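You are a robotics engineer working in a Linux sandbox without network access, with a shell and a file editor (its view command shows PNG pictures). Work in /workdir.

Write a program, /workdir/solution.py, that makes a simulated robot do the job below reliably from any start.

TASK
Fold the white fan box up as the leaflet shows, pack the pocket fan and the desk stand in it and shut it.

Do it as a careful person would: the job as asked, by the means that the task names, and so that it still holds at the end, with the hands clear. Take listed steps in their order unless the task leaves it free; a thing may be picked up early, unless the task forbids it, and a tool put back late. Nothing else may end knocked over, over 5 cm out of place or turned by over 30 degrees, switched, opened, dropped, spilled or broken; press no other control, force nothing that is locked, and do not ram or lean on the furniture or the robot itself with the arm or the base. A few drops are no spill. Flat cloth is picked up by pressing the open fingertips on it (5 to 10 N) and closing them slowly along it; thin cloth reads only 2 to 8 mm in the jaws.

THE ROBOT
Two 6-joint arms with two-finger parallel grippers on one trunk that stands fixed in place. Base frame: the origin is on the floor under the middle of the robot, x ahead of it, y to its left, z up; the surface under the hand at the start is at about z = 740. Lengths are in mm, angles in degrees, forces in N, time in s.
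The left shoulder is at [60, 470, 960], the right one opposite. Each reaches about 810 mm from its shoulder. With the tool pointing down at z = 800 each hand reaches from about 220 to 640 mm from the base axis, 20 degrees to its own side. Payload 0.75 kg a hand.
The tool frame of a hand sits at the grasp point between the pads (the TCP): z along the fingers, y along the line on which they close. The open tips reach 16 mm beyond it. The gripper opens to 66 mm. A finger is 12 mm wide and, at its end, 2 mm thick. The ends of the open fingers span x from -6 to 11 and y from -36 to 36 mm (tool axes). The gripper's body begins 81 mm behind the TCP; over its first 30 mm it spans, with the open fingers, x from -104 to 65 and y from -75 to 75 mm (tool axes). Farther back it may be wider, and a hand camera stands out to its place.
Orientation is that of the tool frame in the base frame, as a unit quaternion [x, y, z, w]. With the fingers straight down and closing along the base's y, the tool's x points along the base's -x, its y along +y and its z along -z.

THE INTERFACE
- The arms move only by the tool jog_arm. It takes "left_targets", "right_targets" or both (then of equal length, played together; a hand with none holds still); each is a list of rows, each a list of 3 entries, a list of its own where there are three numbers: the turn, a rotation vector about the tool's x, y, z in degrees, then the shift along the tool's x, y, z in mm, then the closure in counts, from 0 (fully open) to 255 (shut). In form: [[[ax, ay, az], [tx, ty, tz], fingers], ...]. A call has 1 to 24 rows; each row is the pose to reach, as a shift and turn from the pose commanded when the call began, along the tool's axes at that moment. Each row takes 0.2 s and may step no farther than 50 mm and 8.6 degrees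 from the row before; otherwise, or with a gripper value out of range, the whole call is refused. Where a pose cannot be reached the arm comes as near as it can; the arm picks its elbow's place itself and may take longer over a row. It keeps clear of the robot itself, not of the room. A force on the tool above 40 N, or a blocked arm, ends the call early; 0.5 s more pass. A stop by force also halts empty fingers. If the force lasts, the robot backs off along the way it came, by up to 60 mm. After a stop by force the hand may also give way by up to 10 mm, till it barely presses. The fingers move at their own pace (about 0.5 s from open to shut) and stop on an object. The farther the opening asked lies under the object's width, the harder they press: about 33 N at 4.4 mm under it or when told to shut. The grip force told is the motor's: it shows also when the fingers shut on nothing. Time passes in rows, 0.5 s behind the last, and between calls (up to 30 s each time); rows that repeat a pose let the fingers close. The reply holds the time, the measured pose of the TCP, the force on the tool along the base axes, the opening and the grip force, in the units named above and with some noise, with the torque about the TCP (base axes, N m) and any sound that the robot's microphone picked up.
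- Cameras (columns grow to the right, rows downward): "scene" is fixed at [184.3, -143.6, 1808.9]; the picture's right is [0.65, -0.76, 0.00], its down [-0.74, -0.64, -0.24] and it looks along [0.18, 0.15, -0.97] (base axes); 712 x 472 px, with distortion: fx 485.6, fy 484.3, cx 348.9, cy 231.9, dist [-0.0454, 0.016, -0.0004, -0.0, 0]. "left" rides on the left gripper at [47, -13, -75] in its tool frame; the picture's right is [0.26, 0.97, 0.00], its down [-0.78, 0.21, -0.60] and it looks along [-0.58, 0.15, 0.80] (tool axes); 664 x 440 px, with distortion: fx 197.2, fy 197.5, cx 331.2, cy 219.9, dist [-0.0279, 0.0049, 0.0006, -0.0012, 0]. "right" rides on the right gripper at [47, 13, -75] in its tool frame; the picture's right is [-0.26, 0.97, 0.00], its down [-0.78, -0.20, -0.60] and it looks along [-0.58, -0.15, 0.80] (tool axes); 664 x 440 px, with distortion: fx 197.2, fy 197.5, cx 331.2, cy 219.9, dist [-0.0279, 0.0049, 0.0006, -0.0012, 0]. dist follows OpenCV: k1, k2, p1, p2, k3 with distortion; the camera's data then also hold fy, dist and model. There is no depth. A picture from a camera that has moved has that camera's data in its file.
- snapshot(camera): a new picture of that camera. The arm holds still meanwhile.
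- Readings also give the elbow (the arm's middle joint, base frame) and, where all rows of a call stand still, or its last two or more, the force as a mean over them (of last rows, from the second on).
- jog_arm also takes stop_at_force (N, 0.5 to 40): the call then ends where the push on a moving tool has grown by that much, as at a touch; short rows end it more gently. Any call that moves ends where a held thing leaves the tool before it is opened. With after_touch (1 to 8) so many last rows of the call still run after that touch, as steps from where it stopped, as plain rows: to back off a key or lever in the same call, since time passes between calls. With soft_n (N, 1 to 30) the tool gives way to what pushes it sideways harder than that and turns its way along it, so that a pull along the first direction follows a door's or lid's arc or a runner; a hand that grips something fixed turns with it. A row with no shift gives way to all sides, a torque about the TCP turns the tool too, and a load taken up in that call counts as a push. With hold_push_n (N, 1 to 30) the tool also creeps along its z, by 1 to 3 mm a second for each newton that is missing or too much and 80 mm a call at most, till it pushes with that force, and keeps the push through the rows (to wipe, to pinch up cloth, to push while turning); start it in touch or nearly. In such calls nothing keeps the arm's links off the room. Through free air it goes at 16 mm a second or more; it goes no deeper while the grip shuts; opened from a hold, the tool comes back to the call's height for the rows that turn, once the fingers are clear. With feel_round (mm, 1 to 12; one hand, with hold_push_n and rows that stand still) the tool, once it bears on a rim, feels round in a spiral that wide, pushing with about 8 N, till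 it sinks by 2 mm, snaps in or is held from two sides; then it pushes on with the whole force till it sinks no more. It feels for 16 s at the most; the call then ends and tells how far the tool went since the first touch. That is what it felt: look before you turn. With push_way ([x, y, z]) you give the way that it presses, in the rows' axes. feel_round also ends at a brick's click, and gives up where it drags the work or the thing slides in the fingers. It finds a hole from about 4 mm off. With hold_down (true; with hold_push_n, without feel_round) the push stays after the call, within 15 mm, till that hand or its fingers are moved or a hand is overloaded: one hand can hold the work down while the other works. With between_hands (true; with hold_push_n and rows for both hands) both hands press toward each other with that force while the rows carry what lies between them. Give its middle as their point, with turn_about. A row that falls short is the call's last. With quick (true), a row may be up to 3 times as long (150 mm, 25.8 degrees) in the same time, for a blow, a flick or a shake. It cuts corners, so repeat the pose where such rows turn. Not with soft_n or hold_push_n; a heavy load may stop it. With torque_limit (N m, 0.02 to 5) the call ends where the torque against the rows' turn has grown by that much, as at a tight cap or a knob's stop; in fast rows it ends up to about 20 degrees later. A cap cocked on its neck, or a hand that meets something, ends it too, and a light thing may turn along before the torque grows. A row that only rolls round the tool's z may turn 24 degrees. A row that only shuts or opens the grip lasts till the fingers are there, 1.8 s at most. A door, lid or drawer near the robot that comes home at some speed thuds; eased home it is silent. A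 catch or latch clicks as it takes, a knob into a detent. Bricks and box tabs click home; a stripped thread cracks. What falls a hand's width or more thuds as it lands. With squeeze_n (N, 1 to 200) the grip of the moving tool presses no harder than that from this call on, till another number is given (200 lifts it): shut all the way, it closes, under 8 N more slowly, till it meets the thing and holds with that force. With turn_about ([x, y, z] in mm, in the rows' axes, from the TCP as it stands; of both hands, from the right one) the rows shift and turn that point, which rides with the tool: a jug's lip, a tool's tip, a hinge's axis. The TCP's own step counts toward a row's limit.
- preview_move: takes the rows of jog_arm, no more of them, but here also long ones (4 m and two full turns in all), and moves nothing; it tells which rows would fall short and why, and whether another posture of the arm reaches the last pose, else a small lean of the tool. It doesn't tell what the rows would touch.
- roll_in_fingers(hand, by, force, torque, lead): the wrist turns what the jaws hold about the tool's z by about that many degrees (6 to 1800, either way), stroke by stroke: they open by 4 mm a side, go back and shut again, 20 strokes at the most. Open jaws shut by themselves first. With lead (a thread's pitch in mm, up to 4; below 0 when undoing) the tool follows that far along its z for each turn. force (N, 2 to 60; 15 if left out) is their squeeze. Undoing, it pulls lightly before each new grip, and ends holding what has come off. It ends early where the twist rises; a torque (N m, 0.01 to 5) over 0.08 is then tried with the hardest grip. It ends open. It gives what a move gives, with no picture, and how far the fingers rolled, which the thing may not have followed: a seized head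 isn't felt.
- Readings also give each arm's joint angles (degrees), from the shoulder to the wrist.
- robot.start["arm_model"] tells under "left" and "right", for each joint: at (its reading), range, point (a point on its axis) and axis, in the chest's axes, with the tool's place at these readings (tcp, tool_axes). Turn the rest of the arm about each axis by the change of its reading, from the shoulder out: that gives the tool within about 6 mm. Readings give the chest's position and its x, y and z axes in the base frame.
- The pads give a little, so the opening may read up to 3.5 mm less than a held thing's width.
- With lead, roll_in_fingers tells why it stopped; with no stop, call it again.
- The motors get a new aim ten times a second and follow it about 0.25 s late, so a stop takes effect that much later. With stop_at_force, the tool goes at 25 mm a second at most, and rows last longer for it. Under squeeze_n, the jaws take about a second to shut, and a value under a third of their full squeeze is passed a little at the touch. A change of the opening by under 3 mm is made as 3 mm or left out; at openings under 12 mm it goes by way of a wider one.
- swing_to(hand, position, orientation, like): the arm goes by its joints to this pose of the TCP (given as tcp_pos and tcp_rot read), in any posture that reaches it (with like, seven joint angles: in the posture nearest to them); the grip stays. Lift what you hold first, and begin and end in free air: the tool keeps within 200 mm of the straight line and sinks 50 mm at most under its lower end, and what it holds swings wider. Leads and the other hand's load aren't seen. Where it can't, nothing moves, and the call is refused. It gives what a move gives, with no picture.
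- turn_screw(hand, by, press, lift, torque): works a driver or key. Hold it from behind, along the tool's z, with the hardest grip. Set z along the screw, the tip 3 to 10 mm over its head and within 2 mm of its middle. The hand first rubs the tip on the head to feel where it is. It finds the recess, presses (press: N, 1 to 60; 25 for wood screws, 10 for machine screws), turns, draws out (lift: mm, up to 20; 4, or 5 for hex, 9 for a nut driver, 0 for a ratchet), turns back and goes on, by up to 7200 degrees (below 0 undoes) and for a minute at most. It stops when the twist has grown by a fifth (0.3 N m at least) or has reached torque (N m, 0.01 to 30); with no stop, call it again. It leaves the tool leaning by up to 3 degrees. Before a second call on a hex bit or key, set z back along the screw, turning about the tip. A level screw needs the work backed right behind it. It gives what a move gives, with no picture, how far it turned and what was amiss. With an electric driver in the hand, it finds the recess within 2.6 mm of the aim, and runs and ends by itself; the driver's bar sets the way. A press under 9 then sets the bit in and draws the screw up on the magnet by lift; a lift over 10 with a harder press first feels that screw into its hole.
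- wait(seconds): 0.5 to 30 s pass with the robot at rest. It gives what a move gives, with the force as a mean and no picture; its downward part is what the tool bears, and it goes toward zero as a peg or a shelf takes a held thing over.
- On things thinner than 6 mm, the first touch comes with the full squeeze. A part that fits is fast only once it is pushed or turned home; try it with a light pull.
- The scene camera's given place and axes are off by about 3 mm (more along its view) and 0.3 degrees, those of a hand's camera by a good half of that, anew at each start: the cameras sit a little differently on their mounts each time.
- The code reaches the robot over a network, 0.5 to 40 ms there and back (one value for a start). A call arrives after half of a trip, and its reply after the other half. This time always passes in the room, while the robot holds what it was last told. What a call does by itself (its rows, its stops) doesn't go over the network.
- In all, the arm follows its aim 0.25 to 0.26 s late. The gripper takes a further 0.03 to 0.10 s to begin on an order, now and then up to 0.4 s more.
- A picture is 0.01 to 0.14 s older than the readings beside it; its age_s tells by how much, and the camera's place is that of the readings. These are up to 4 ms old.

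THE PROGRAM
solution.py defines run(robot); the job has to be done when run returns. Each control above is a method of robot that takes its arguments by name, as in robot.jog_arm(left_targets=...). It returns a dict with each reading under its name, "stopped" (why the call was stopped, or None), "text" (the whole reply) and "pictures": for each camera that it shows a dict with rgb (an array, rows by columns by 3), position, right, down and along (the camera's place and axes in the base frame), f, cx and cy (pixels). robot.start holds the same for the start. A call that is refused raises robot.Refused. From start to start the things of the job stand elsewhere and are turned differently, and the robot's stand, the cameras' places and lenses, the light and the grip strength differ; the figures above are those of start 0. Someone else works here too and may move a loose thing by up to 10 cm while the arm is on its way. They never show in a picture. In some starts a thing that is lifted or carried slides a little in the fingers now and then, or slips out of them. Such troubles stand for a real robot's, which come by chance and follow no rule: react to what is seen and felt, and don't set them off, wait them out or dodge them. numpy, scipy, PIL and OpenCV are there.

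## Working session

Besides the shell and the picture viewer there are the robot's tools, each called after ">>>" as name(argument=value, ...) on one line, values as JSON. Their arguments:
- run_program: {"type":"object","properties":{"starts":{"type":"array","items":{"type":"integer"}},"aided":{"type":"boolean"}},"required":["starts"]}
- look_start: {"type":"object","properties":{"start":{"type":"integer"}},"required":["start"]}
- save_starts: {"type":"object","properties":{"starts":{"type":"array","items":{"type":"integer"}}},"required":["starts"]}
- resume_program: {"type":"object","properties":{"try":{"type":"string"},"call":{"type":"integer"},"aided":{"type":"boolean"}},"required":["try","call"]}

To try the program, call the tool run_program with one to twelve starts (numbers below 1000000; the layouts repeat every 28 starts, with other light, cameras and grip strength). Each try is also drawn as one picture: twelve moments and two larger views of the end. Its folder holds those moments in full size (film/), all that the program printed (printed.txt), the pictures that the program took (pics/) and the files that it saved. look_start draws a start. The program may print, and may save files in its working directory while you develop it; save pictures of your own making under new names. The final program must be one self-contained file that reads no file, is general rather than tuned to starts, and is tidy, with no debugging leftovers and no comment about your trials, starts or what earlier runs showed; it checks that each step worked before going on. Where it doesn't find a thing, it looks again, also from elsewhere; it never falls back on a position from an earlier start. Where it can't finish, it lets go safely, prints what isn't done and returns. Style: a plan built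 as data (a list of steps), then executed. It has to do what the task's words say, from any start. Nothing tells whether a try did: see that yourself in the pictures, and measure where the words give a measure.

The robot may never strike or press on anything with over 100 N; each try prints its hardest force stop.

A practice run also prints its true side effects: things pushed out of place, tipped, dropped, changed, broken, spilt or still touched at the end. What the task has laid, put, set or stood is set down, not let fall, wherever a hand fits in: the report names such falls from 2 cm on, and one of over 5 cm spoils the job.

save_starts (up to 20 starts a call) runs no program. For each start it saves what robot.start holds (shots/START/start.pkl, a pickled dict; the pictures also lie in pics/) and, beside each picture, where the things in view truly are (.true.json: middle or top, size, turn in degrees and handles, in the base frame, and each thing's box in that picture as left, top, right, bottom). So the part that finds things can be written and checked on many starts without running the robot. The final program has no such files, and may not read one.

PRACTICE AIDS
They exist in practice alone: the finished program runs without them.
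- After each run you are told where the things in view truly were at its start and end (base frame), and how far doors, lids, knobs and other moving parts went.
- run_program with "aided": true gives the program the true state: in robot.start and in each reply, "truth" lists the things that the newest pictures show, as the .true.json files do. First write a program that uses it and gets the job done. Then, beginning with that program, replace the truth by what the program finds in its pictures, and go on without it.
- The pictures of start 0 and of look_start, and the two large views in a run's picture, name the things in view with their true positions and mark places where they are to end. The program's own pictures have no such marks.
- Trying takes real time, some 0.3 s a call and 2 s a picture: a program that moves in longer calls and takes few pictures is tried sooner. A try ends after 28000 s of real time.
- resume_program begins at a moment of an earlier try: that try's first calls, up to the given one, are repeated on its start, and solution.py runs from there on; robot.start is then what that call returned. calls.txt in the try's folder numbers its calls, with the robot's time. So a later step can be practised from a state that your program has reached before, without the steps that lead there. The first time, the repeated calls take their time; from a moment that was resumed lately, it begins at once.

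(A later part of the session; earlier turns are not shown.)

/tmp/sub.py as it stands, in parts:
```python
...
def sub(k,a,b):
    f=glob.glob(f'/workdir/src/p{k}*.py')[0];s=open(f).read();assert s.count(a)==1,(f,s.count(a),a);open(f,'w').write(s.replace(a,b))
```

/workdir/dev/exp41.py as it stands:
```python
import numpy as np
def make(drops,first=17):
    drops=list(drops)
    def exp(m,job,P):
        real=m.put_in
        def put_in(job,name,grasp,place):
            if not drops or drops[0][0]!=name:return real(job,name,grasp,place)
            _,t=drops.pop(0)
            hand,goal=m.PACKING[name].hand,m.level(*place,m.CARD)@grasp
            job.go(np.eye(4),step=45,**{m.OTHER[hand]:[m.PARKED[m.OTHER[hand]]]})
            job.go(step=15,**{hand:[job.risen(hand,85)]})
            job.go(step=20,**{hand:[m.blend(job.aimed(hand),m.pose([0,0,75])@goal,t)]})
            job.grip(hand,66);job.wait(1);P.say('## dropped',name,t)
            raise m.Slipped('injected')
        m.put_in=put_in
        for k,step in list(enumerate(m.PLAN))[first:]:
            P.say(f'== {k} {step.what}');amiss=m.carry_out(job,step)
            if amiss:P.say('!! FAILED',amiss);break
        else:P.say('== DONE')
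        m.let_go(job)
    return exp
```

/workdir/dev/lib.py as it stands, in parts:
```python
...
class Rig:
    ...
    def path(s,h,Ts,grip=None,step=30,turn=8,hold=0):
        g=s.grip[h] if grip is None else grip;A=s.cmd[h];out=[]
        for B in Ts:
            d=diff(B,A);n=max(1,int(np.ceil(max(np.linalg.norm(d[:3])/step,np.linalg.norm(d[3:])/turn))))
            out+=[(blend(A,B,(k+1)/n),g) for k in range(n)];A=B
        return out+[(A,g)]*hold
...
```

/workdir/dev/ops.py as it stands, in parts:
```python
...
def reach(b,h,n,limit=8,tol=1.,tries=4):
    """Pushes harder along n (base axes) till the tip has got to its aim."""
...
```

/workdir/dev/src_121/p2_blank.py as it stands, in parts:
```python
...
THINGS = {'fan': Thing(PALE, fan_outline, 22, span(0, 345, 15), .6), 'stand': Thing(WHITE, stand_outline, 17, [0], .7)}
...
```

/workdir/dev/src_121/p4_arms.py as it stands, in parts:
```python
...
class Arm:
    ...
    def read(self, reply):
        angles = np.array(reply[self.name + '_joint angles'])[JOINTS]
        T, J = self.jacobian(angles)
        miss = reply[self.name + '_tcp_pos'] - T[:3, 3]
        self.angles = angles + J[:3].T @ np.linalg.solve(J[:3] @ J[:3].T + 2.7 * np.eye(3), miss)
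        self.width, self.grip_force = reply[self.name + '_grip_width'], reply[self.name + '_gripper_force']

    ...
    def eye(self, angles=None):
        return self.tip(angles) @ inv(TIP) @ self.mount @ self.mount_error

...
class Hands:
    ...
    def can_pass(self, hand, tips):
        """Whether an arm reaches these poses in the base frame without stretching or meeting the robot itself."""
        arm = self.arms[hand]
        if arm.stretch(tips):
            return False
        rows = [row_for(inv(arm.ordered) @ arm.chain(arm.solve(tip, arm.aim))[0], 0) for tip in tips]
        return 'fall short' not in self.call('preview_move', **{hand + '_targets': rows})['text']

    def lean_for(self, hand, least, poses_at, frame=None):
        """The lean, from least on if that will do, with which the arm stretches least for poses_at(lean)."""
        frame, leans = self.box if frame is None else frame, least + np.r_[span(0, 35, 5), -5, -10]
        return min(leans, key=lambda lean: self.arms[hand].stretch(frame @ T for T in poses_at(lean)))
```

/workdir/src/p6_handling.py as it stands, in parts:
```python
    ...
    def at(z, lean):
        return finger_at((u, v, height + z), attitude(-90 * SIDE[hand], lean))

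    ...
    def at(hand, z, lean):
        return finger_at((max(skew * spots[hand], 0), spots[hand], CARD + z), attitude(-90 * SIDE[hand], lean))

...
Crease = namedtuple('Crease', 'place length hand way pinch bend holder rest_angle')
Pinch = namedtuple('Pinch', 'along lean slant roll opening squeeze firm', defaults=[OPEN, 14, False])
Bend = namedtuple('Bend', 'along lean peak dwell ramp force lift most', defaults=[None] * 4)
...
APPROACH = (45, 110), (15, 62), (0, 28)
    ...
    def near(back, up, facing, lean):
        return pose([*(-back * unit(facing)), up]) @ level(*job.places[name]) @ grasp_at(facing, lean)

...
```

```bash
cd /workdir; grep -E '##|!!|==|find|@\[' runs/125_start217/out.txt | sed -E 's/ [lr]:.* \|/ |/' | cut -c1-150
```

```text
546 == 17 pack the fan
547 . take:467 | 397,29,742,9 Nw=98 flap=66 Nbe=91 inner=89 rim=90 front=90 Ns=90 Nfe=90 Fw=98 Fbe=91 Ffe=90 Fs=90 fan@[329 394 751]43 stand@[ 468 -39
550 find fan purple 1 0.96 327,394,43 true 329,394,43
550 find fan pale 1 0.97 328,394,43 true 329,394,43
552 find fan purple 1 0.79 327,394,43 true 329,394,43
552 find fan pale 1 0.80 329,394,43 true 329,394,43
554 find fan purple 1 0.56 329,394,43 true 329,394,43
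554 find fan pale 1 0.78 328,394,43 true 329,394,43
562 . pack_fan:526 | 397,29,742,9 fan@[330 393 830]44
563 . pack_fan:526 | 397,29,742,9 fan@[382  41 831]1
564 . pack_fan:526 | 397,30,741,8 fan@[382  39 754]2
565 ## dropped fan 0.92
565 !! trouble pack_fan:526 injected
574 find fan purple 3 0.64 384,41,3 true 382,39,2
578 find fan purple 1 0.79 385,38,3 true 382,39,2
578 find fan pale 1 0.19 439,141,78 true 382,39,2
580 find fan purple 1 0.74 391,38,4 true 382,39,2
580 find fan pale 1 0.21 346,112,357 true 382,39,2
582 find fan purple 1 0.44 392,39,3 true 382,39,2
582 find fan pale 1 0.21 501,164,56 true 382,39,2
586 . take:476 | 395,38,742,9 fan@[381  46 754]2
587 . take:477 | 395,38,741,9 fan@[381  37 754]-3
589 . pack_fan:526 | 395,38,742,9 fan@[381  37 830]-1
590 . pack_fan:526 | 395,38,742,9 fan@[377   9 832]-9
591 . pack_fan:526 | 395,38,741,9 fan@[377   9 754]-9
592 ## dropped fan 1
592 !! trouble pack_fan:526 injected
601 find fan purple 3 0.69 378,9,352 true 377,9,-9
601 == 18 pack the stand
605 find stand white 1 1.00 472,-391,0 true 468,-392,-125
607 find stand white 1 1.00 472,-391,0 true 468,-392,-125
609 find stand white 1 1.00 472,-391,0 true 468,-392,-125
617 . pack_stand:540 | 395,38,741,9 stand@[ 469 -392  828]-124
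618 . pack_stand:540 | 395,38,741,9 stand@[ 451 -146  829]-103
619 . pack_stand:540 | 395,38,741,9 stand@[ 451 -145  752]-103
620 ## dropped stand 0.55
620 !! trouble pack_stand:540 injected
629 find stand ring 3 0.34 311,9,0 true 451,-145,-103
629 find stand ring 1 0.44 320,40,0 true 451,-145,-103
633 find stand white 1 0.08 333,-374,0 true 451,-145,-103
637 find stand ring 2 0.81 450,-144,0 true 451,-145,-103
637 find stand white 2 0.36 646,-162,0 true 451,-145,-103
641 find stand ring 1 0.72 450,-144,0 true 451,-145,-103
641 find stand white 1 0.10 580,-94,0 true 451,-145,-103
643 find stand ring 1 0.58 450,-144,0 true 451,-145,-103
643 find stand white 1 0.08 434,-274,0 true 451,-145,-103
647 find stand ring 2 0.84 450,-144,0 true 451,-145,-103
647 find stand white 2 0.34 648,-166,0 true 451,-145,-103
651 find stand ring 1 0.69 454,-144,0 true 451,-145,-103
651 find stand white 1 0.11 575,-121,0 true 451,-145,-103
653 find stand ring 1 0.51 454,-144,0 true 451,-145,-103
653 find stand white 1 0.07 421,-247,0 true 451,-145,-103
657 find stand ring 2 0.85 450,-144,0 true 451,-145,-103
657 find stand white 2 0.35 647,-167,0 true 451,-145,-103
661 find stand ring 1 0.73 450,-144,0 true 451,-145,-103
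661 find stand white 1 0.12 578,-126,0 true 451,-145,-103
663 find stand ring 1 0.51 450,-144,0 true 451,-145,-103
663 find stand white 1 0.07 568,-72,0 true 451,-145,-103
667 find stand ring 2 0.80 450,-144,0 true 451,-145,-103
667 find stand white 2 0.36 645,-164,0 true 451,-145,-103
671 find stand ring 1 0.72 450,-144,0 true 451,-145,-103
671 find stand white 1 0.10 579,-116,0 true 451,-145,-103
673 find stand ring 1 0.58 454,-144,0 true 451,-145,-103
673 find stand white 1 0.07 421,-252,0 true 451,-145,-103
677 find stand ring 2 0.79 454,-144,0 true 451,-145,-103
677 find stand white 2 0.37 646,-163,0 true 451,-145,-103
677 !! trouble take:472 the stand does not stay in one place
686 find stand ring 3 0.38 311,9,0 true 451,-145,-103
686 find stand ring 1 0.51 309,11,0 true 451,-145,-103
690 find stand ring 1 0.69 450,-144,0 true 451,-145,-103
690 find stand white 1 0.15 573,-121,0 true 451,-145,-103
692 find stand ring 1 0.56 450,-144,0 true 451,-145,-103
692 find stand white 1 0.08 421,-254,0 true 451,-145,-103
696 find stand ring 2 0.84 450,-144,0 true 451,-145,-103
696 find stand white 2 0.36 646,-163,0 true 451,-145,-103
700 find stand ring 1 0.72 450,-144,0 true 451,-145,-103
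700 find stand white 1 0.11 572,-124,0 true 451,-145,-103
702 find stand ring 1 0.53 450,-144,0 true 451,-145,-103
702 find stand white 1 0.09 565,-72,0 true 451,-145,-103
706 find stand ring 2 0.78 454,-144,0 true 451,-145,-103
706 find stand white 2 0.37 645,-164,0 true 451,-145,-103
710 find stand ring 1 0.67 450,-144,0 true 451,-145,-103
710 find stand white 1 0.14 573,-121,0 true 451,-145,-103
712 find stand ring 1 0.56 450,-144,0 true 451,-145,-103
712 find stand white 1 0.09 567,-173,0 true 451,-145,-103
716 find stand ring 2 0.79 450,-144,0 true 451,-145,-103
716 find stand white 2 0.36 646,-164,0 true 451,-145,-103
720 find stand ring 1 0.69 454,-144,0 true 451,-145,-103
720 find stand white 1 0.13 574,-122,0 true 451,-145,-103
722 find stand ring 1 0.59 450,-144,0 true 451,-145,-103
722 find stand white 1 0.08 432,-265,0 true 451,-145,-103
726 find stand ring 2 0.77 450,-144,0 true 451,-145,-103
726 find stand white 2 0.38 646,-165,0 true 451,-145,-103
730 find stand ring 1 0.72 450,-144,0 true 451,-145,-103
730 find stand white 1 0.10 579,-116,0 true 451,-145,-103
732 find stand ring 1 0.62 450,-144,0 true 451,-145,-103
732 find stand white 1 0.08 424,-260,0 true 451,-145,-103
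734 find stand ring 1 0.46 450,-144,0 true 451,-145,-103
734 find stand white 1 0.18 560,-189,0 true 451,-145,-103
741 . pack_stand:540 | 395,38,741,9 stand@[ 448 -144  830]-103
742 . pack_stand:540 | 395,38,741,9 stand@[437  57 831]-64
743 . pack_stand:540 | 395,38,741,9 stand@[437  58 751]-57
744 ## dropped stand 1
744 !! trouble pack_stand:540 injected
753 find stand ring 3 0.81 437,61,0 true 437,58,-57
753 find stand ring 1 0.84 439,59,0 true 437,58,-57
753 == 19 lift the back wall
764 . raise_back:575 | 395,37,745,8 tilt3 lid=6 back=27 fan@[377   9 758]-9 tilt3
769 . raise_back:579 | 396,37,742,8 fan@[377   9 754]-9
774 == 20 shut the lid
820 == DONE
```

```bash
cd /workdir; python3 - <<'E'
import sys;sys.path.insert(0,'dev')
from sub import sub
sub(5,"""        if close and score > .35 and shift < 24:
            return True
        if score < THINGS[name].clear_score - .1:
""","""        faint = score < THINGS[name].clear_score - .1
        if score > .35 and (close and shift < 24 or faint and shift < 10):
            return True
        if faint:
""")
E
cat src/p1_geometry.py src/p2_blank.py; sed -n '62,172p' src/p3_vision.py; cat src/p*.py | awk 'length>130 {print length": "$0}'
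```

```text
"""Folds the white fan box from its flat blank, packs the fan and the stand in it and shuts it.

The card springs back to a little over half of the angle it was bent to, so each panel is bent well
past its place. The box frame has its origin under the middle of the base, u toward the far side
wall, v toward the front wall and z up. Lengths are in mm, angles in degrees, forces in N.
"""
import re
from collections import namedtuple
from contextlib import suppress
from functools import partial
from operator import itemgetter

import cv2
import numpy as np
from scipy.ndimage import map_coordinates
from scipy.optimize import least_squares
from scipy.spatial import cKDTree
from scipy.spatial.transform import Rotation

TABLE = 740.
HANDS = ('left', 'right')
OTHER = {'left': 'right', 'right': 'left'}
SIDE = {'left': 1, 'right': -1}


class Trouble(Exception):
    """A step cannot go on as it was planned."""


# ---------------------------------------------------------------- geometry

def pose(position=(0, 0, 0), rotation=None):
    T = np.eye(4)
    T[:3, 3] = position
    if rotation is not None:
        T[:3, :3] = rotation
    return T


def inv(T):
    return pose(-T[:3, :3].T @ T[:3, 3], T[:3, :3].T)


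def apply(T, points):
    return np.asarray(points, float) @ T[:3, :3].T + T[:3, 3]


def turn(vector):
    return cv2.Rodrigues(np.radians(np.asarray(vector, float)))[0]


def turn_of(R):
    return np.degrees(Rotation.from_matrix(R).as_rotvec())


def twist(x):
    return pose(x[:3], turn(x[3:6]))


def gap(A, B):
    """The shift and the turn that lead from B to A."""
    return np.r_[A[:3, 3] - B[:3, 3], turn_of(A[:3, :3] @ B[:3, :3].T)]


def blend(A, B, t):
    return pose(A[:3, 3] * (1 - t) + B[:3, 3] * t, A[:3, :3] @ turn(t * turn_of(A[:3, :3].T @ B[:3, :3])))


def level(x, y, yaw, z=TABLE):
    return pose([x, y, z], turn([0, 0, yaw]))


def place_of(T):
    return np.array([T[0, 3], T[1, 3], np.degrees(np.arctan2(T[1, 0], T[0, 0]))])


def unit(angle):
    return np.array([np.cos(np.radians(angle)), np.sin(np.radians(angle))])


def wrap(angle, half=180):
    return (angle + half) % (2 * half) - half


def normed(vectors):
    return vectors / (np.linalg.norm(vectors, axis=-1, keepdims=True) + 1e-9)


def span(low, high, step):
    return np.arange(low, high + step / 2, step)


def grid(*axes):
    return np.stack(np.meshgrid(*axes, indexing='ij'), -1).reshape(-1, len(axes))


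# ---------------------------------------------------------------- the blank

CARD = 2.8
HALF = CARD / 2
Panel = namedtuple('Panel', 'parent point axis outline')


def both_halves(points):
    return points + [(-u, v) for u, v in points[::-1]]


def make_panels():
    """Each panel with the panel it hangs on, a point and the axis of its crease, and its flat outline."""
    panels = {
        'base': Panel(None, None, None, both_halves([(126.5, -64.1), (126.5, 64.1)])),
        'front': Panel('base', (0, 64.1), (1, 0), both_halves([(127.5, 64.1), (127.5, 117.2)])),
        'rim': Panel('front', (0, 117.2), (1, 0), both_halves([(123.5, 117.2), (123.5, 123.9)])),
        'inner': Panel('rim', (0, 123.9), (1, 0), both_halves(
            [(123.5, 123.9), (120.5, 175.5), (87.5, 175.5), (85.5, 178.5), (54.5, 178.5), (52.5, 175.5)])),
        'back': Panel('base', (0, -64.1), (-1, 0), both_halves([(126.5, -117), (126.5, -64.1)])),
        'lid': Panel('back', (0, -117), (-1, 0), both_halves([(122, -235.2), (122, -117)])),
        'flap': Panel('lid', (0, -235.2), (-1, 0), both_halves([(105, -279.7), (117, -235.2)]))}
    side = np.array([(126.5, -60.7), (179.7, -60.7), (179.7, 60.7), (126.5, 60.7)])
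    ear = np.array([(129.8, 60.7), (177.5, 60.7), (177.5, 101), (167.7, 120.7), (129.8, 120.7)])
    wing = np.array([(122, -123.5), (132, -126.5), (141, -133), (150, -143), (159, -157), (167, -172),
                     (167, -211), (122, -228)])
    for su, end in ((1, 'far'), (-1, 'near')):
        panels[f'{end} side'] = Panel('base', (su * 126.5, 0), (0, -su), side * (su, 1))
        panels[f'{end} front ear'] = Panel(f'{end} side', (0, 60.7), (1, 0), ear * (su, 1))
        panels[f'{end} back ear'] = Panel(f'{end} side', (0, -60.7), (-1, 0), ear * (su, -1))
        panels[f'{end} wing'] = Panel('lid', (su * 122, 0), (0, -su), wing * (su, 1))
    return panels


class Blank:
    """The shape of the card at given folds, and which of its edges a camera sees."""
    panels = make_panels()
    names = list(panels)
    hinges = names[1:]

    def __init__(self):
        self.map = np.full((1200, 1200), -1, np.int32)
        samples = []
        for k, panel in enumerate(self.panels.values()):
            outline = np.array(panel.outline, float)
            cv2.fillPoly(self.map, [np.round(outline * 2 + 600).astype(np.int32)], k)
            outward = np.sign(cv2.contourArea(outline.astype(np.float32), True))
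            for a, b in zip(outline, np.roll(outline, -1, 0)):
                count, along = max(1, int(np.linalg.norm(b - a) / 5)), normed(b - a)
                for t in (np.arange(count) + .5) / count:
                    samples.append([*(a + t * (b - a)), HALF, outward * along[1], -outward * along[0], 0, k])
        samples = np.array(samples)
        self.point, self.outward, self.panel = samples[:, :3], samples[:, 3:6], samples[:, 6].astype(int)
        self.is_cut = self.panel_at(self.point + 1.2 * self.outward) < 0
        self.carried = np.array([[self.hangs_on(name, hinge) for hinge in self.hinges] for name in self.names])

    def hangs_on(self, name, hinge):
        return name is not None and (name == hinge or self.hangs_on(self.panels[name].parent, hinge))

    def panel_at(self, flat_points):
        cell = np.clip(np.round(flat_points[:, :2] * 2 + 600), 0, 1199).astype(int)
        return self.map[cell[:, 1], cell[:, 0]]

    def frames(self, folds):
        frames = {'base': np.eye(4)}
        for name in self.hinges:
            parent, point, axis, _ = self.panels[name]
            R, point = turn(np.r_[axis, 0] * folds[name]), np.r_[point, HALF]
            frames[name] = frames[parent] @ pose(point - R @ point, R)
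        return np.array(list(frames.values()))

    def first_hits(self, frames, eye, targets, but=-1):
        """Where the rays from eye to the targets first meet a panel, as a share of their length."""
        nearest = np.full(len(targets), np.inf)
        for k, frame in enumerate(frames):
            origin, rays = apply(inv(frame), eye), (targets - eye) @ frame[:3, :3]
            share = (HALF - origin[2]) / np.where(np.abs(rays[:, 2]) < 1e-6, 1e-6, rays[:, 2])
            hit = (share > 0) & (self.panel_at(origin + share[:, None] * rays) == k) & (but != k)
            nearest = np.where(hit, np.minimum(nearest, share), nearest)
        return nearest

    def white_rims(self, frames, eye, focal, panels):
        """Points where a white face of the chosen panels ends against the table or a brown cut edge, as seen from eye.

        Returns the points, the ways out of the face across the view, their panels and whether the
        table lies behind them.
        """
        chosen = panels[self.panel]
        panel, frame = self.panel[chosen], frames[self.panel[chosen]]
        middle = np.einsum('nij,nj->ni', frame[:, :3, :3], self.point[chosen]) + frame[:, :3, 3]
        outward = np.einsum('nij,nj->ni', frame[:, :3, :3], self.outward[chosen])
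        distance, sight = np.linalg.norm(eye - middle, axis=1), normed(eye - middle)
        squareness = (frame[:, :3, 2] * sight).sum(1)
        points = middle + HALF * np.sign(squareness)[:, None] * frame[:, :3, 2]
        across = normed(np.cross(np.cross(frame[:, :3, 2], outward), sight))
        across *= np.sign((across * outward).sum(1))[:, None]
        pixel = distance / focal
        hidden = self.first_hits(frames, eye, points - 1.5 * outward, panel) < 1 - 2 / distance
        near_table = points[:, 2] < 220 * sight[:, 2]
        bare = near_table & np.isinf(self.first_hits(frames, eye, points + (3.5 * pixel)[:, None] * across))
        cut_shows = self.is_cut[chosen] & (CARD * (outward * sight).sum(1) > .8 * pixel)
        seen = ~hidden & (np.abs(squareness) > .12) & (bare | cut_shows)
        return points[seen], across[seen], panel[seen], bare[seen]

    def footprint(self, folds):
        """Points on the card as it shows from above, and points on the table around it."""
        u, v = span(-216, 216, 12), span(-312, 216, 12)
        points = np.c_[grid(u, v), np.zeros(len(u) * len(v))]
        share = self.first_hits(self.frames(folds), np.array([0, 0, 1e4]), points)
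        covered = np.isfinite(share)
        points[covered, 2] = 1e4 * (1 - share[covered])
        near = cv2.dilate(covered.reshape(len(u), -1).astype(np.uint8), np.ones((5, 5), np.uint8)).ravel() > 0
        return points[covered][::5], points[near & ~covered][::3]


BLANK = Blank()
EARS = [f'{end} {wall} ear' for wall in ('front', 'back') for end in ('far', 'near')]


def disc(x, radius, angles):
    return [(x + radius * unit(a)[0], radius * unit(a)[1]) for a in angles]


def fan_outline(grow):
    handle = [(x, s * (15 + grow)) for x in span(8, 72, 16) for s in (1, -1)]
    return disc(-42, 38 + grow, span(45, 315, 30)) + handle + [(80 + grow, y) for y in (-8, 0, 8)]


def stand_outline(grow):
    return disc(0, 23 + grow, span(0, 340, 20))


# Pairs of a thing's colour and the colour around it; glare turns the purple fan pale.
PURPLE, PALE, WHITE = ('purple', 'not purple'), ('pale', 'wood'), ('white', 'wood')
Thing = namedtuple('Thing', 'on_table outline height turns clear_score')
THINGS = {'fan': Thing(PALE, fan_outline, 22, span(0, 345, 15), .6), 'stand': Thing(WHITE, stand_outline, 17, [0], .7)}


def outline_of(name, place):
    return apply(level(*place), [(x, y, 0) for x, y in THINGS[name].outline(0)])



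    def project(self, points):
        """Pixels of points in the camera's frame."""
        p = self.picture
        x, y = (points[..., i] / np.maximum(points[..., 2], 1e-3) for i in (0, 1))
        k1, k2, p1, p2, k3 = p['dist']
        r = np.minimum(x * x + y * y, 6)
        s = 1 + r * (k1 + r * (k2 + r * k3))
        return np.stack([p['f'] * (x * s + 2 * p1 * x * y + p2 * (r + 2 * x * x)) + p['cx'],
                         p['fy'] * (y * s + p1 * (r + 2 * y * y) + 2 * p2 * x * y) + p['cy']], -1)

    def cells(self, points):
        """Rows and columns of points in the camera's frame, and whether the picture holds them."""
        pixels = np.round(np.clip(self.project(points), -1, 9999)).astype(int)
        height, width = self.dark.shape
        shown = (points[..., 2] > 10) & (pixels >= 4).all(-1) & (pixels < (width - 4, height - 4)).all(-1)
        return pixels[..., 1] * shown, pixels[..., 0] * shown, shown

    def match(self, eye, frames, reach, panels=np.full(len(BLANK.names), True)):
        """Pairs the card's rims with the nearest like edges; eye is the camera's pose in the box frame."""
        points, across, panel, bare = BLANK.white_rims(frames, eye[:3, 3], self.focal, panels)
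        local = apply(inv(eye), points)
        rows, columns, shown = self.cells(local)
        coarse = reach > 6
        keep = shown & ~self.dark[rows, columns] & (bare | (not coarse))
        points, across, panel, local = points[keep], across[keep] @ eye[:3, :3], panel[keep], local[keep]
        pixels = self.project(local)
        along = normed(self.project(local + np.cross(across, normed(local))) - pixels)
        normals = np.c_[along[:, 1], -along[:, 0]]
        normals *= np.sign((normals * (self.project(local + across) - pixels)).sum(1))[:, None]
        edges = np.r_[self.edges[coarse], [[-1e4, 0, 0, 0]]]
        if reach not in self.trees:
            self.trees[reach] = cKDTree(edges * (1, 1, 1.5 * reach, 1.5 * reach))
        distance, nearest = self.trees[reach].query(np.c_[pixels, 1.5 * reach * normals])
        miss = ((pixels - edges[nearest, :2]) * normals).sum(1)
        found = distance < 1.3 * reach
        return points, local, panel, normals, np.where(found, miss, 0), found


Fit = namedtuple('Fit', 'box folds eyes knowledge sought found share')


def fit_card(views, box, folds, box_doubt, fold_doubt, eye_doubt, reaches=(12, 7, 4, 4, 2.5, 2.5)):
    """Fits the box's place, its folds and a small error of each camera to the edges in the views.

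    The doubts are standard deviations about the values given.
    """
    hinges = BLANK.hinges
    doubt = np.r_[box_doubt, [fold_doubt.get(name, 1e-3) for name in hinges], np.concatenate(eye_doubt)]
    x, shared = np.zeros(len(doubt)), 3 + len(hinges)

    def state():
        return (box @ level(*x[:3], z=0), {name: folds[name] + d for name, d in zip(hinges, x[3:])},
                [view.eye @ twist(d) for view, d in zip(views, x[shared:].reshape(-1, 6))])

    for reach in np.repeat(reaches, 2):
        now, angles, eyes = state()
        frames = BLANK.frames(angles)
        axes = np.array([F[:3, :3] @ np.r_[BLANK.panels[name].axis, 0] for name, F in zip(hinges, frames[1:])])
        pivots = np.array([apply(F, np.r_[BLANK.panels[name].point, HALF]) for name, F in zip(hinges, frames[1:])])
        knowledge, pull, found_all = np.zeros((len(x), len(x))), x / doubt ** 2, []
        for i, (view, eye) in enumerate(zip(views, eyes)):
            eye = inv(now) @ eye
            points, local, panel, normals, miss, found = view.match(eye, frames, reach)
            sideways = np.c_[normals, -(normals * local[:, :2]).sum(1) / local[:, 2]] * view.focal / local[:, 2:]
            slope = sideways @ eye[:3, :3].T
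            J = np.zeros((len(points), len(x)))
            J[:, :3] = np.c_[slope[:, :2], np.radians(np.cross(points, slope)[:, 2])]
            swings = np.cross(axes, points[:, None] - pivots)
            J[:, 3:shared] = np.radians((swings * slope[:, None]).sum(2)) * BLANK.carried[panel]
            J[:, shared + 6 * i:shared + 6 * i + 6] = -np.c_[sideways, np.radians(np.cross(local, sideways))]
            weight = found / (1 + (4 * miss / reach) ** 2) * min(1, (4 / reach) ** 2)
            knowledge += J.T @ (J * weight[:, None])
            pull += J.T @ (weight * miss)
            found_all.append(found)
        x -= np.linalg.solve(knowledge + np.diag(doubt ** -2), pull)
    found = np.concatenate(found_all)
    return Fit(*state(), knowledge, len(found), found.sum(), found.sum() / max(len(found), 1))


def read_card(views, box, folds, bounds, fixed=()):
    """The box's place and folds; the hinges in bounds are tried at all angles up to their bound."""
    changed = list(bounds)
    eye_doubt = [(1.5, 1.5, 2, .15, .15, .15) if view.camera == 'scene' else (.7, .7, .7, .15, .15, .15) for view in views]
    fold_doubt = {name: 3 for name in BLANK.hinges if (folds[name] or name in changed) and name not in fixed}
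    fit = fit_card(views, box, folds, (10, 10, 4), fold_doubt, eye_doubt)
    if not changed:
        return fit

    def agreement(angles, hinge, others):
        """How well the panels on a hinge show, less those on the other hinges."""
        own = np.array([BLANK.hangs_on(name, hinge) and not any(BLANK.hangs_on(name, other) for other in others)
                        for name in BLANK.names])
        frames, total = BLANK.frames(angles), -sum(abs(angles[name] - folds[name]) for name in changed) / 12
        for view, eye in zip(views, fit.eyes):
            miss, found = view.match(inv(fit.box) @ eye, frames, 2.5, own)[4:]
            total += (found * np.exp(-(miss / 1.6) ** 2 / 2) - .3).sum()
        return total

    def likely(angles, hinge):
        trials = [{**angles, hinge: angle} for angle in span(-40 if hinge in EARS else 0, bounds[hinge], 2)]
        scores = np.array([agreement(trial, hinge, changed[changed.index(hinge) + 1:]) for trial in trials])
        return [trials[k] for k in np.argsort(-scores) if scores[k] == scores[max(k - 3, 0):k + 4].max()]

    readings = likely(fit.folds, changed[0])[:3]
    for hinge in changed[1:]:
        readings = [likely(angles, hinge)[0] for angles in readings]
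    best = max(readings, key=lambda angles: agreement(angles, changed[0], []))
    return fit_card(views, fit.box, best, (5, 5, 2), fold_doubt, eye_doubt, (4, 4, 2.5, 2.5))


131:         shortfalls = re.findall(r'(left|right) hand out of reach.*?\(row (\d+).*?short by ([\d.]+) mm and ([\d.]+)', reply['text'])
132:     leans = {hand: job.lean_for(hand, 10, lambda lean: [frame @ at(hand, z, lean) for frame in (job.box, beyond) for z in (0, 110)],
136:     'far side': Crease((126.5, 0, 0), 53.2, 'left', -1, Pinch(35, 25, 2.5, 30), Bend(35, 30, 148, 10, 6, 2.5, 2.5, 10), (-45, -17), 88),
138:     'near side': Crease((-126.5, 0, 180), 53.2, 'left', 1, Pinch(-45, 0, 2.5, 30), Bend(-35, 15, 148, 10, 6, 2.5, 2.5, 9), (45, -17), 88),
136:     'inner': Crease((0, 123.9, 90), 51.6, 'left', -1, Pinch(30, 0, 2.6, 43, 60), Bend(-30, 5, 90, 4, 10, 6, 1, 16), (-25, -52, 45), 35),
131:         way = next((way for way in ways if job.can_pass(hand, [near(*at, *way) for at in (*APPROACH, (0, 0), (0, 110))])), ways[0])
```

```bash
cd /workdir && ls src dev | head -80 && awk 'length>130{print FILENAME":"FNR": "length}' src/p*.py && wc -l src/p*.py
```

```text
dev:
__pycache__
blank_top.npy
cal2.py
cal3.py
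cal4.py
camstats.py
casttest.py
chains.pkl
cmdfit.py
core.py
corner_variant.py
dry.py
dry2.py
e14
ev.py
exp12.py
exp13.py
exp14.py
exp15.py
exp16.py
exp40.py
exp41.py
f
fan58.py
fantest.py
fing.py
go
harness.py
insidetest.py
jl.py
leaf.py
lg.py
lib.py
look.py
maps.py
maxf.py
mont.py
moved.py
newlib.py
o
ops.py
packed.py
pinches.py
s
show.py
slides.py
src_085
src_089
src_093
src_098
src_108
src_114
src_121
standpics.py
standtest.py
sub.py
tabs.py
v
vis.py
w

src:
p1_geometry.py
p2_blank.py
p3_vision.py
p4_arms.py
p5_job.py
p6_handling.py
p7_plan.py
src/p4_arms.py:196: 131
src/p6_handling.py:24: 132
src/p6_handling.py:87: 136
src/p6_handling.py:88: 138
src/p6_handling.py:89: 136
src/p6_handling.py:468: 131
   96 src/p1_geometry.py
  142 src/p2_blank.py
  250 src/p3_vision.py
  280 src/p4_arms.py
  194 src/p5_job.py
  670 src/p6_handling.py
   90 src/p7_plan.py
 1722 total
```

```bash
cd /workdir && cat src/p7_plan.py
```

```text
# ---------------------------------------------------------------- the plan

# wanted: the least angle that each hinge is to keep; a step is tried again till they do, and may at last miss by slack.
Step = namedtuple('Step', 'what action station wanted slack check', defaults=(None, {}, 0, None))


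def hinge_step(what, action, station, name, least, slack, **options):
    return Step(what.format(name), partial(action, name=name, **options), station, {name: least}, slack)


PLAN = [
    Step('find the blank, the fan and the stand', get_bearings),
    Step('make room for the blank', make_room),
    hinge_step('fold the {} up', fold_panel, FAR, 'far side', 85, 4),
    hinge_step('fold the {} up', fold_panel, NEAR, 'near side', 85, 4),
    *[hinge_step('fold the {} in', fold_ear, MIDDLE, name, 78, 6, peak=150) for name in EARS[:2]],
    *[hinge_step('fold the {} in', fold_ear, MIDDLE, name, 85, 5, peak=159) for name in EARS[2:]],
    *[hinge_step('square the {}', square_side, FRONT, name, 84, 3) for name in ('far side', 'near side')],
    hinge_step('lift the {} wall', fold_panel, FRONT, 'inner', 22, 4),
    Step('fold the front wall up', raise_front, FRONT, {'front': 35}, 5),
    Step('crease the inner wall', crease_inner, FRONT, {'front': 35, 'inner': 46}, 6),
    Step('roll the inner wall over till its tabs click', roll_front, FRONT, {'front': 85, 'rim': 85, 'inner': 85}),
    hinge_step('fold the {} in', fold_panel, FRONT, 'far wing', 89, 3),
    hinge_step('fold the {} in', fold_panel, TURNED, 'near wing', 89, 3),
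    hinge_step('crease the {}', fold_panel, FREE, 'flap', 52, 10, bend=wring_over, enough=11),
    Step('pack the fan', pack_fan, FREE, check=fan_is_packed),
    Step('pack the stand', pack_stand, FREE, check=stand_is_packed),
    Step('lift the back wall', raise_back, FREE, {'back': 16}, 4),
    Step('shut the lid', shut_lid, FREE, {'back': 80, 'lid': 80}, check=lid_is_home)]
TRIES = 4


def let_go(job):
    """Takes the load off both hands, opens them, draws them back and parks them."""
    def relax(hand):
        arm = job.arms[hand]
        return [pushing(0, 0, 0)] + [Aim(width=OPEN if arm.grip_force > 1 or arm.width > 10 else None)] * 5

    def draw_back(hand):
        return [job.aimed(hand) @ pose([0, 0, -np.clip(130 - job.aimed(hand)[2, 3], 0, 80)])]

    for path in (relax, draw_back, lambda hand: [job.risen(hand, 170)]):
        for hands in (HANDS, HANDS[:1], HANDS[1:]):
            with suppress(Trouble):
                job.go(step=12, squeeze=200, **{hand: path(hand) for hand in hands})
                if hands == HANDS:
                    break
    for hand in HANDS:
        with suppress(Trouble):
            job.swing(hand, PARKED[hand])


def as_wanted(job, step, slack=0):
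    return all(job.folds[name] >= least - slack for name, least in step.wanted.items()) and (not step.check or step.check(job))


def carry_out(job, step):
    """Does a step and looks at the outcome, again if need be; returns what is amiss in the end."""
    amiss, behind = None, 270 if any(BLANK.hangs_on(name, 'back') for name in step.wanted) else 110
    for job.attempt in range(TRIES):
        try:
            if amiss and job.calibrated:
                job.survey(step.wanted, behind=behind)
            if (step.wanted or amiss and step.check) and as_wanted(job, step):
                return None
            if step.station:
                bring_to(job, step.station)
            step.action(job)
            job.survey(step.wanted, behind=behind)
            if as_wanted(job, step, step.slack * (job.attempt > 1)):
                return None
            angles = [f'the {name} stands at {job.folds[name]:.0f} degrees' for name in step.wanted]
            amiss = ', '.join(angles) or 'it does not show in its place'
        except (Trouble, np.linalg.LinAlgError) as trouble:
            amiss = str(trouble)
            let_go(job)
    return amiss


def run(robot):
    job = Job(robot)
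    for number, step in enumerate(PLAN):
        amiss = carry_out(job, step)
        if amiss:
            print(f'Could not {step.what}: {amiss}.')
            print('Not done: ' + '; '.join(later.what for later in PLAN[number:]) + '.')
            break
    else:
        print('The box is folded, packed and shut.')
    let_go(job)
```

```bash
cd /workdir && sed -n 190,200p src/p4_arms.py; echo ...; sed -n 20,27p src/p6_handling.py; echo ...; sed -n 80,96p src/p6_handling.py; echo ...; sed -n 464,472p src/p6_handling.py
```

```text
                options[hand + '_targets'] = [row_for(inv(arm.ordered) @ fine[k][i][0], fine[k][i][1]) for k in part]
                arm.ordered, arm.closure = fine[part[-1]][i]
            self.check_played(self.call('jog_arm', **options), orders)

    def check_played(self, reply, orders):
        """Raises if a call ended early, after noting which order each arm is left with."""
        shortfalls = re.findall(r'(left|right) hand out of reach.*?\(row (\d+).*?short by ([\d.]+) mm and ([\d.]+)', reply['text'])
        if not reply['stopped'] and not shortfalls:
            return
        standing = {hand: arm.ordered for hand, arm in self.arms.items()}
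        for _, row, *_ in shortfalls:
...

    def at(hand, z, lean):
        return finger_at((max(skew * spots[hand], 0), spots[hand], CARD + z), attitude(-90 * SIDE[hand], lean))

    leans = {hand: job.lean_for(hand, 10, lambda lean: [frame @ at(hand, z, lean) for frame in (job.box, beyond) for z in (0, 110)],
                                np.eye(4)) for hand in HANDS}
    job.go(**{hand: [at(hand, 110, leans[hand])] for hand in HANDS})
    job.glance('left')
...

# A crease's frame has x outward along the flat panel; the hand faces along its y (way = 1) or against it.
Crease = namedtuple('Crease', 'place length hand way pinch bend holder rest_angle')
Pinch = namedtuple('Pinch', 'along lean slant roll opening squeeze firm', defaults=[OPEN, 14, False])
Bend = namedtuple('Bend', 'along lean peak dwell ramp force lift most', defaults=[None] * 4)
WING = Pinch(0, 15, 2.9, 34, squeeze=17), Bend(0, 15, 172, 4, 10, 2.5, 2.5, 8), (0, 0, 15), 97
CREASES = {
    'far side': Crease((126.5, 0, 0), 53.2, 'left', -1, Pinch(35, 25, 2.5, 30), Bend(35, 30, 148, 10, 6, 2.5, 2.5, 10), (-45, -17), 88),
    'near side': Crease((-126.5, 0, 180), 53.2, 'left', 1, Pinch(-45, 0, 2.5, 30), Bend(-35, 15, 148, 10, 6, 2.5, 2.5, 9), (45, -17), 88),
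    'inner': Crease((0, 123.9, 90), 51.6, 'left', -1, Pinch(30, 0, 2.6, 43, 60), Bend(-30, 5, 90, 4, 10, 6, 1, 16), (-25, -52, 45), 35),
    'far wing': Crease((122, -191, 0), 45, 'right', 1, *WING),
    'near wing': Crease((-122, -191, 180), 45, 'right', -1, *WING),
    'flap': Crease((0, -235.2, -90), 44.5, 'right', 1, Pinch(0, 15, 2.4, 34, OPEN, 18, True), Bend(0, 5, 120, 3), (0, 0, 15), 66)}
# Try after try: degrees of slant and newtons of squeeze that are added to a pinch, and whether it presses firmly.
PINCH_TRIES = (0, 0, False), (0, 4, True), (-.5, 0, True), (.5, 3, False)
SPRING_SET = .575

...
    for _ in range(5):
        facings = [wrap(job.places[name][2] + 20, 90) - 20] if name == 'fan' else [50, 75, 20, 100, 125, 150]
        ways = [(facing, lean) for lean in span(least_lean, 50, 5) for facing in facings]
        job.go(**{hand: [job.risen(hand, 110)]})
        way = next((way for way in ways if job.can_pass(hand, [near(*at, *way) for at in (*APPROACH, (0, 0), (0, 110))])), ways[0])
        if all(still_there(*at) for at in APPROACH):
            break
    else:
        raise Trouble(f'the {name} does not stay in one place')
```

```bash
cd /workdir && cp -r src dev/src_126 && python3 - <<'EOF'
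import re
def sub(path, old, new):
    s=open(path).read()
    assert s.count(old)==1,(path,old,s.count(old))
    open(path,'w').write(s.replace(old,new))
sub('src/p4_arms.py',
"""        shortfalls = re.findall(r'(left|right) hand out of reach.*?\\(row (\\d+).*?short by ([\\d.]+) mm and ([\\d.]+)', reply['text'])
""",
"""        wording = r'(left|right) hand out of reach.*?\\(row (\\d+).*?short by ([\\d.]+) mm and ([\\d.]+)'
        shortfalls = re.findall(wording, reply['text'])
""")
sub('src/p6_handling.py',
"""    leans = {hand: job.lean_for(hand, 10, lambda lean: [frame @ at(hand, z, lean) for frame in (job.box, beyond) for z in (0, 110)],
                                np.eye(4)) for hand in HANDS}
""",
"""    def extremes(hand, lean):
        return [frame @ at(hand, z, lean) for frame in (job.box, beyond) for z in (0, 110)]

    leans = {hand: job.lean_for(hand, 10, partial(extremes, hand), np.eye(4)) for hand in HANDS}
""")
sub('src/p6_handling.py',
"""    'far side': Crease((126.5, 0, 0), 53.2, 'left', -1, Pinch(35, 25, 2.5, 30), Bend(35, 30, 148, 10, 6, 2.5, 2.5, 10), (-45, -17), 88),
    'near side': Crease((-126.5, 0, 180), 53.2, 'left', 1, Pinch(-45, 0, 2.5, 30), Bend(-35, 15, 148, 10, 6, 2.5, 2.5, 9), (45, -17), 88),
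    'inner': Crease((0, 123.9, 90), 51.6, 'left', -1, Pinch(30, 0, 2.6, 43, 60), Bend(-30, 5, 90, 4, 10, 6, 1, 16), (-25, -52, 45), 35),
""",
"""    'far side': Crease((126.5, 0, 0), 53.2, 'left', -1, Pinch(35, 25, 2.5, 30),
                       Bend(35, 30, 148, 10, 6, 2.5, 2.5, 10), (-45, -17), 88),
    'near side': Crease((-126.5, 0, 180), 53.2, 'left', 1, Pinch(-45, 0, 2.5, 30),
                        Bend(-35, 15, 148, 10, 6, 2.5, 2.5, 9), (45, -17), 88),
    'inner': Crease((0, 123.9, 90), 51.6, 'left', -1, Pinch(30, 0, 2.6, 43, 60),
                    Bend(-30, 5, 90, 4, 10, 6, 1, 16), (-25, -52, 45), 35),
""")
sub('src/p6_handling.py',
"""        way = next((way for way in ways if job.can_pass(hand, [near(*at, *way) for at in (*APPROACH, (0, 0), (0, 110))])), ways[0])
""",
"""        stops = (*APPROACH, (0, 0), (0, 110))
        way = next((way for way in ways if job.can_pass(hand, [near(*at, *way) for at in stops])), ways[0])
""")
EOF
grep -n "def lean_for" -A10 src/p*.py; cat src/p*.py > solution.py; python3 -m py_compile solution.py && python3 -m pyflakes solution.py 2>&1 | head; awk 'length>130' solution.py; grep -n "truth\|open(\|pickle\|np.load" solution.py
```

```text
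src/p4_arms.py:276:    def lean_for(self, hand, least, poses_at, frame=None):
src/p4_arms.py-277-        """The lean, from least on if that will do, with which the arm stretches least for poses_at(lean)."""
src/p4_arms.py-278-        frame, leans = self.box if frame is None else frame, least + np.r_[span(0, 35, 5), -5, -10]
src/p4_arms.py-279-        return min(leans, key=lambda lean: self.arms[hand].stretch(frame @ T for T in poses_at(lean)))
src/p4_arms.py-280-
src/p4_arms.py-281-
python3.13: No module named pyflakes
```

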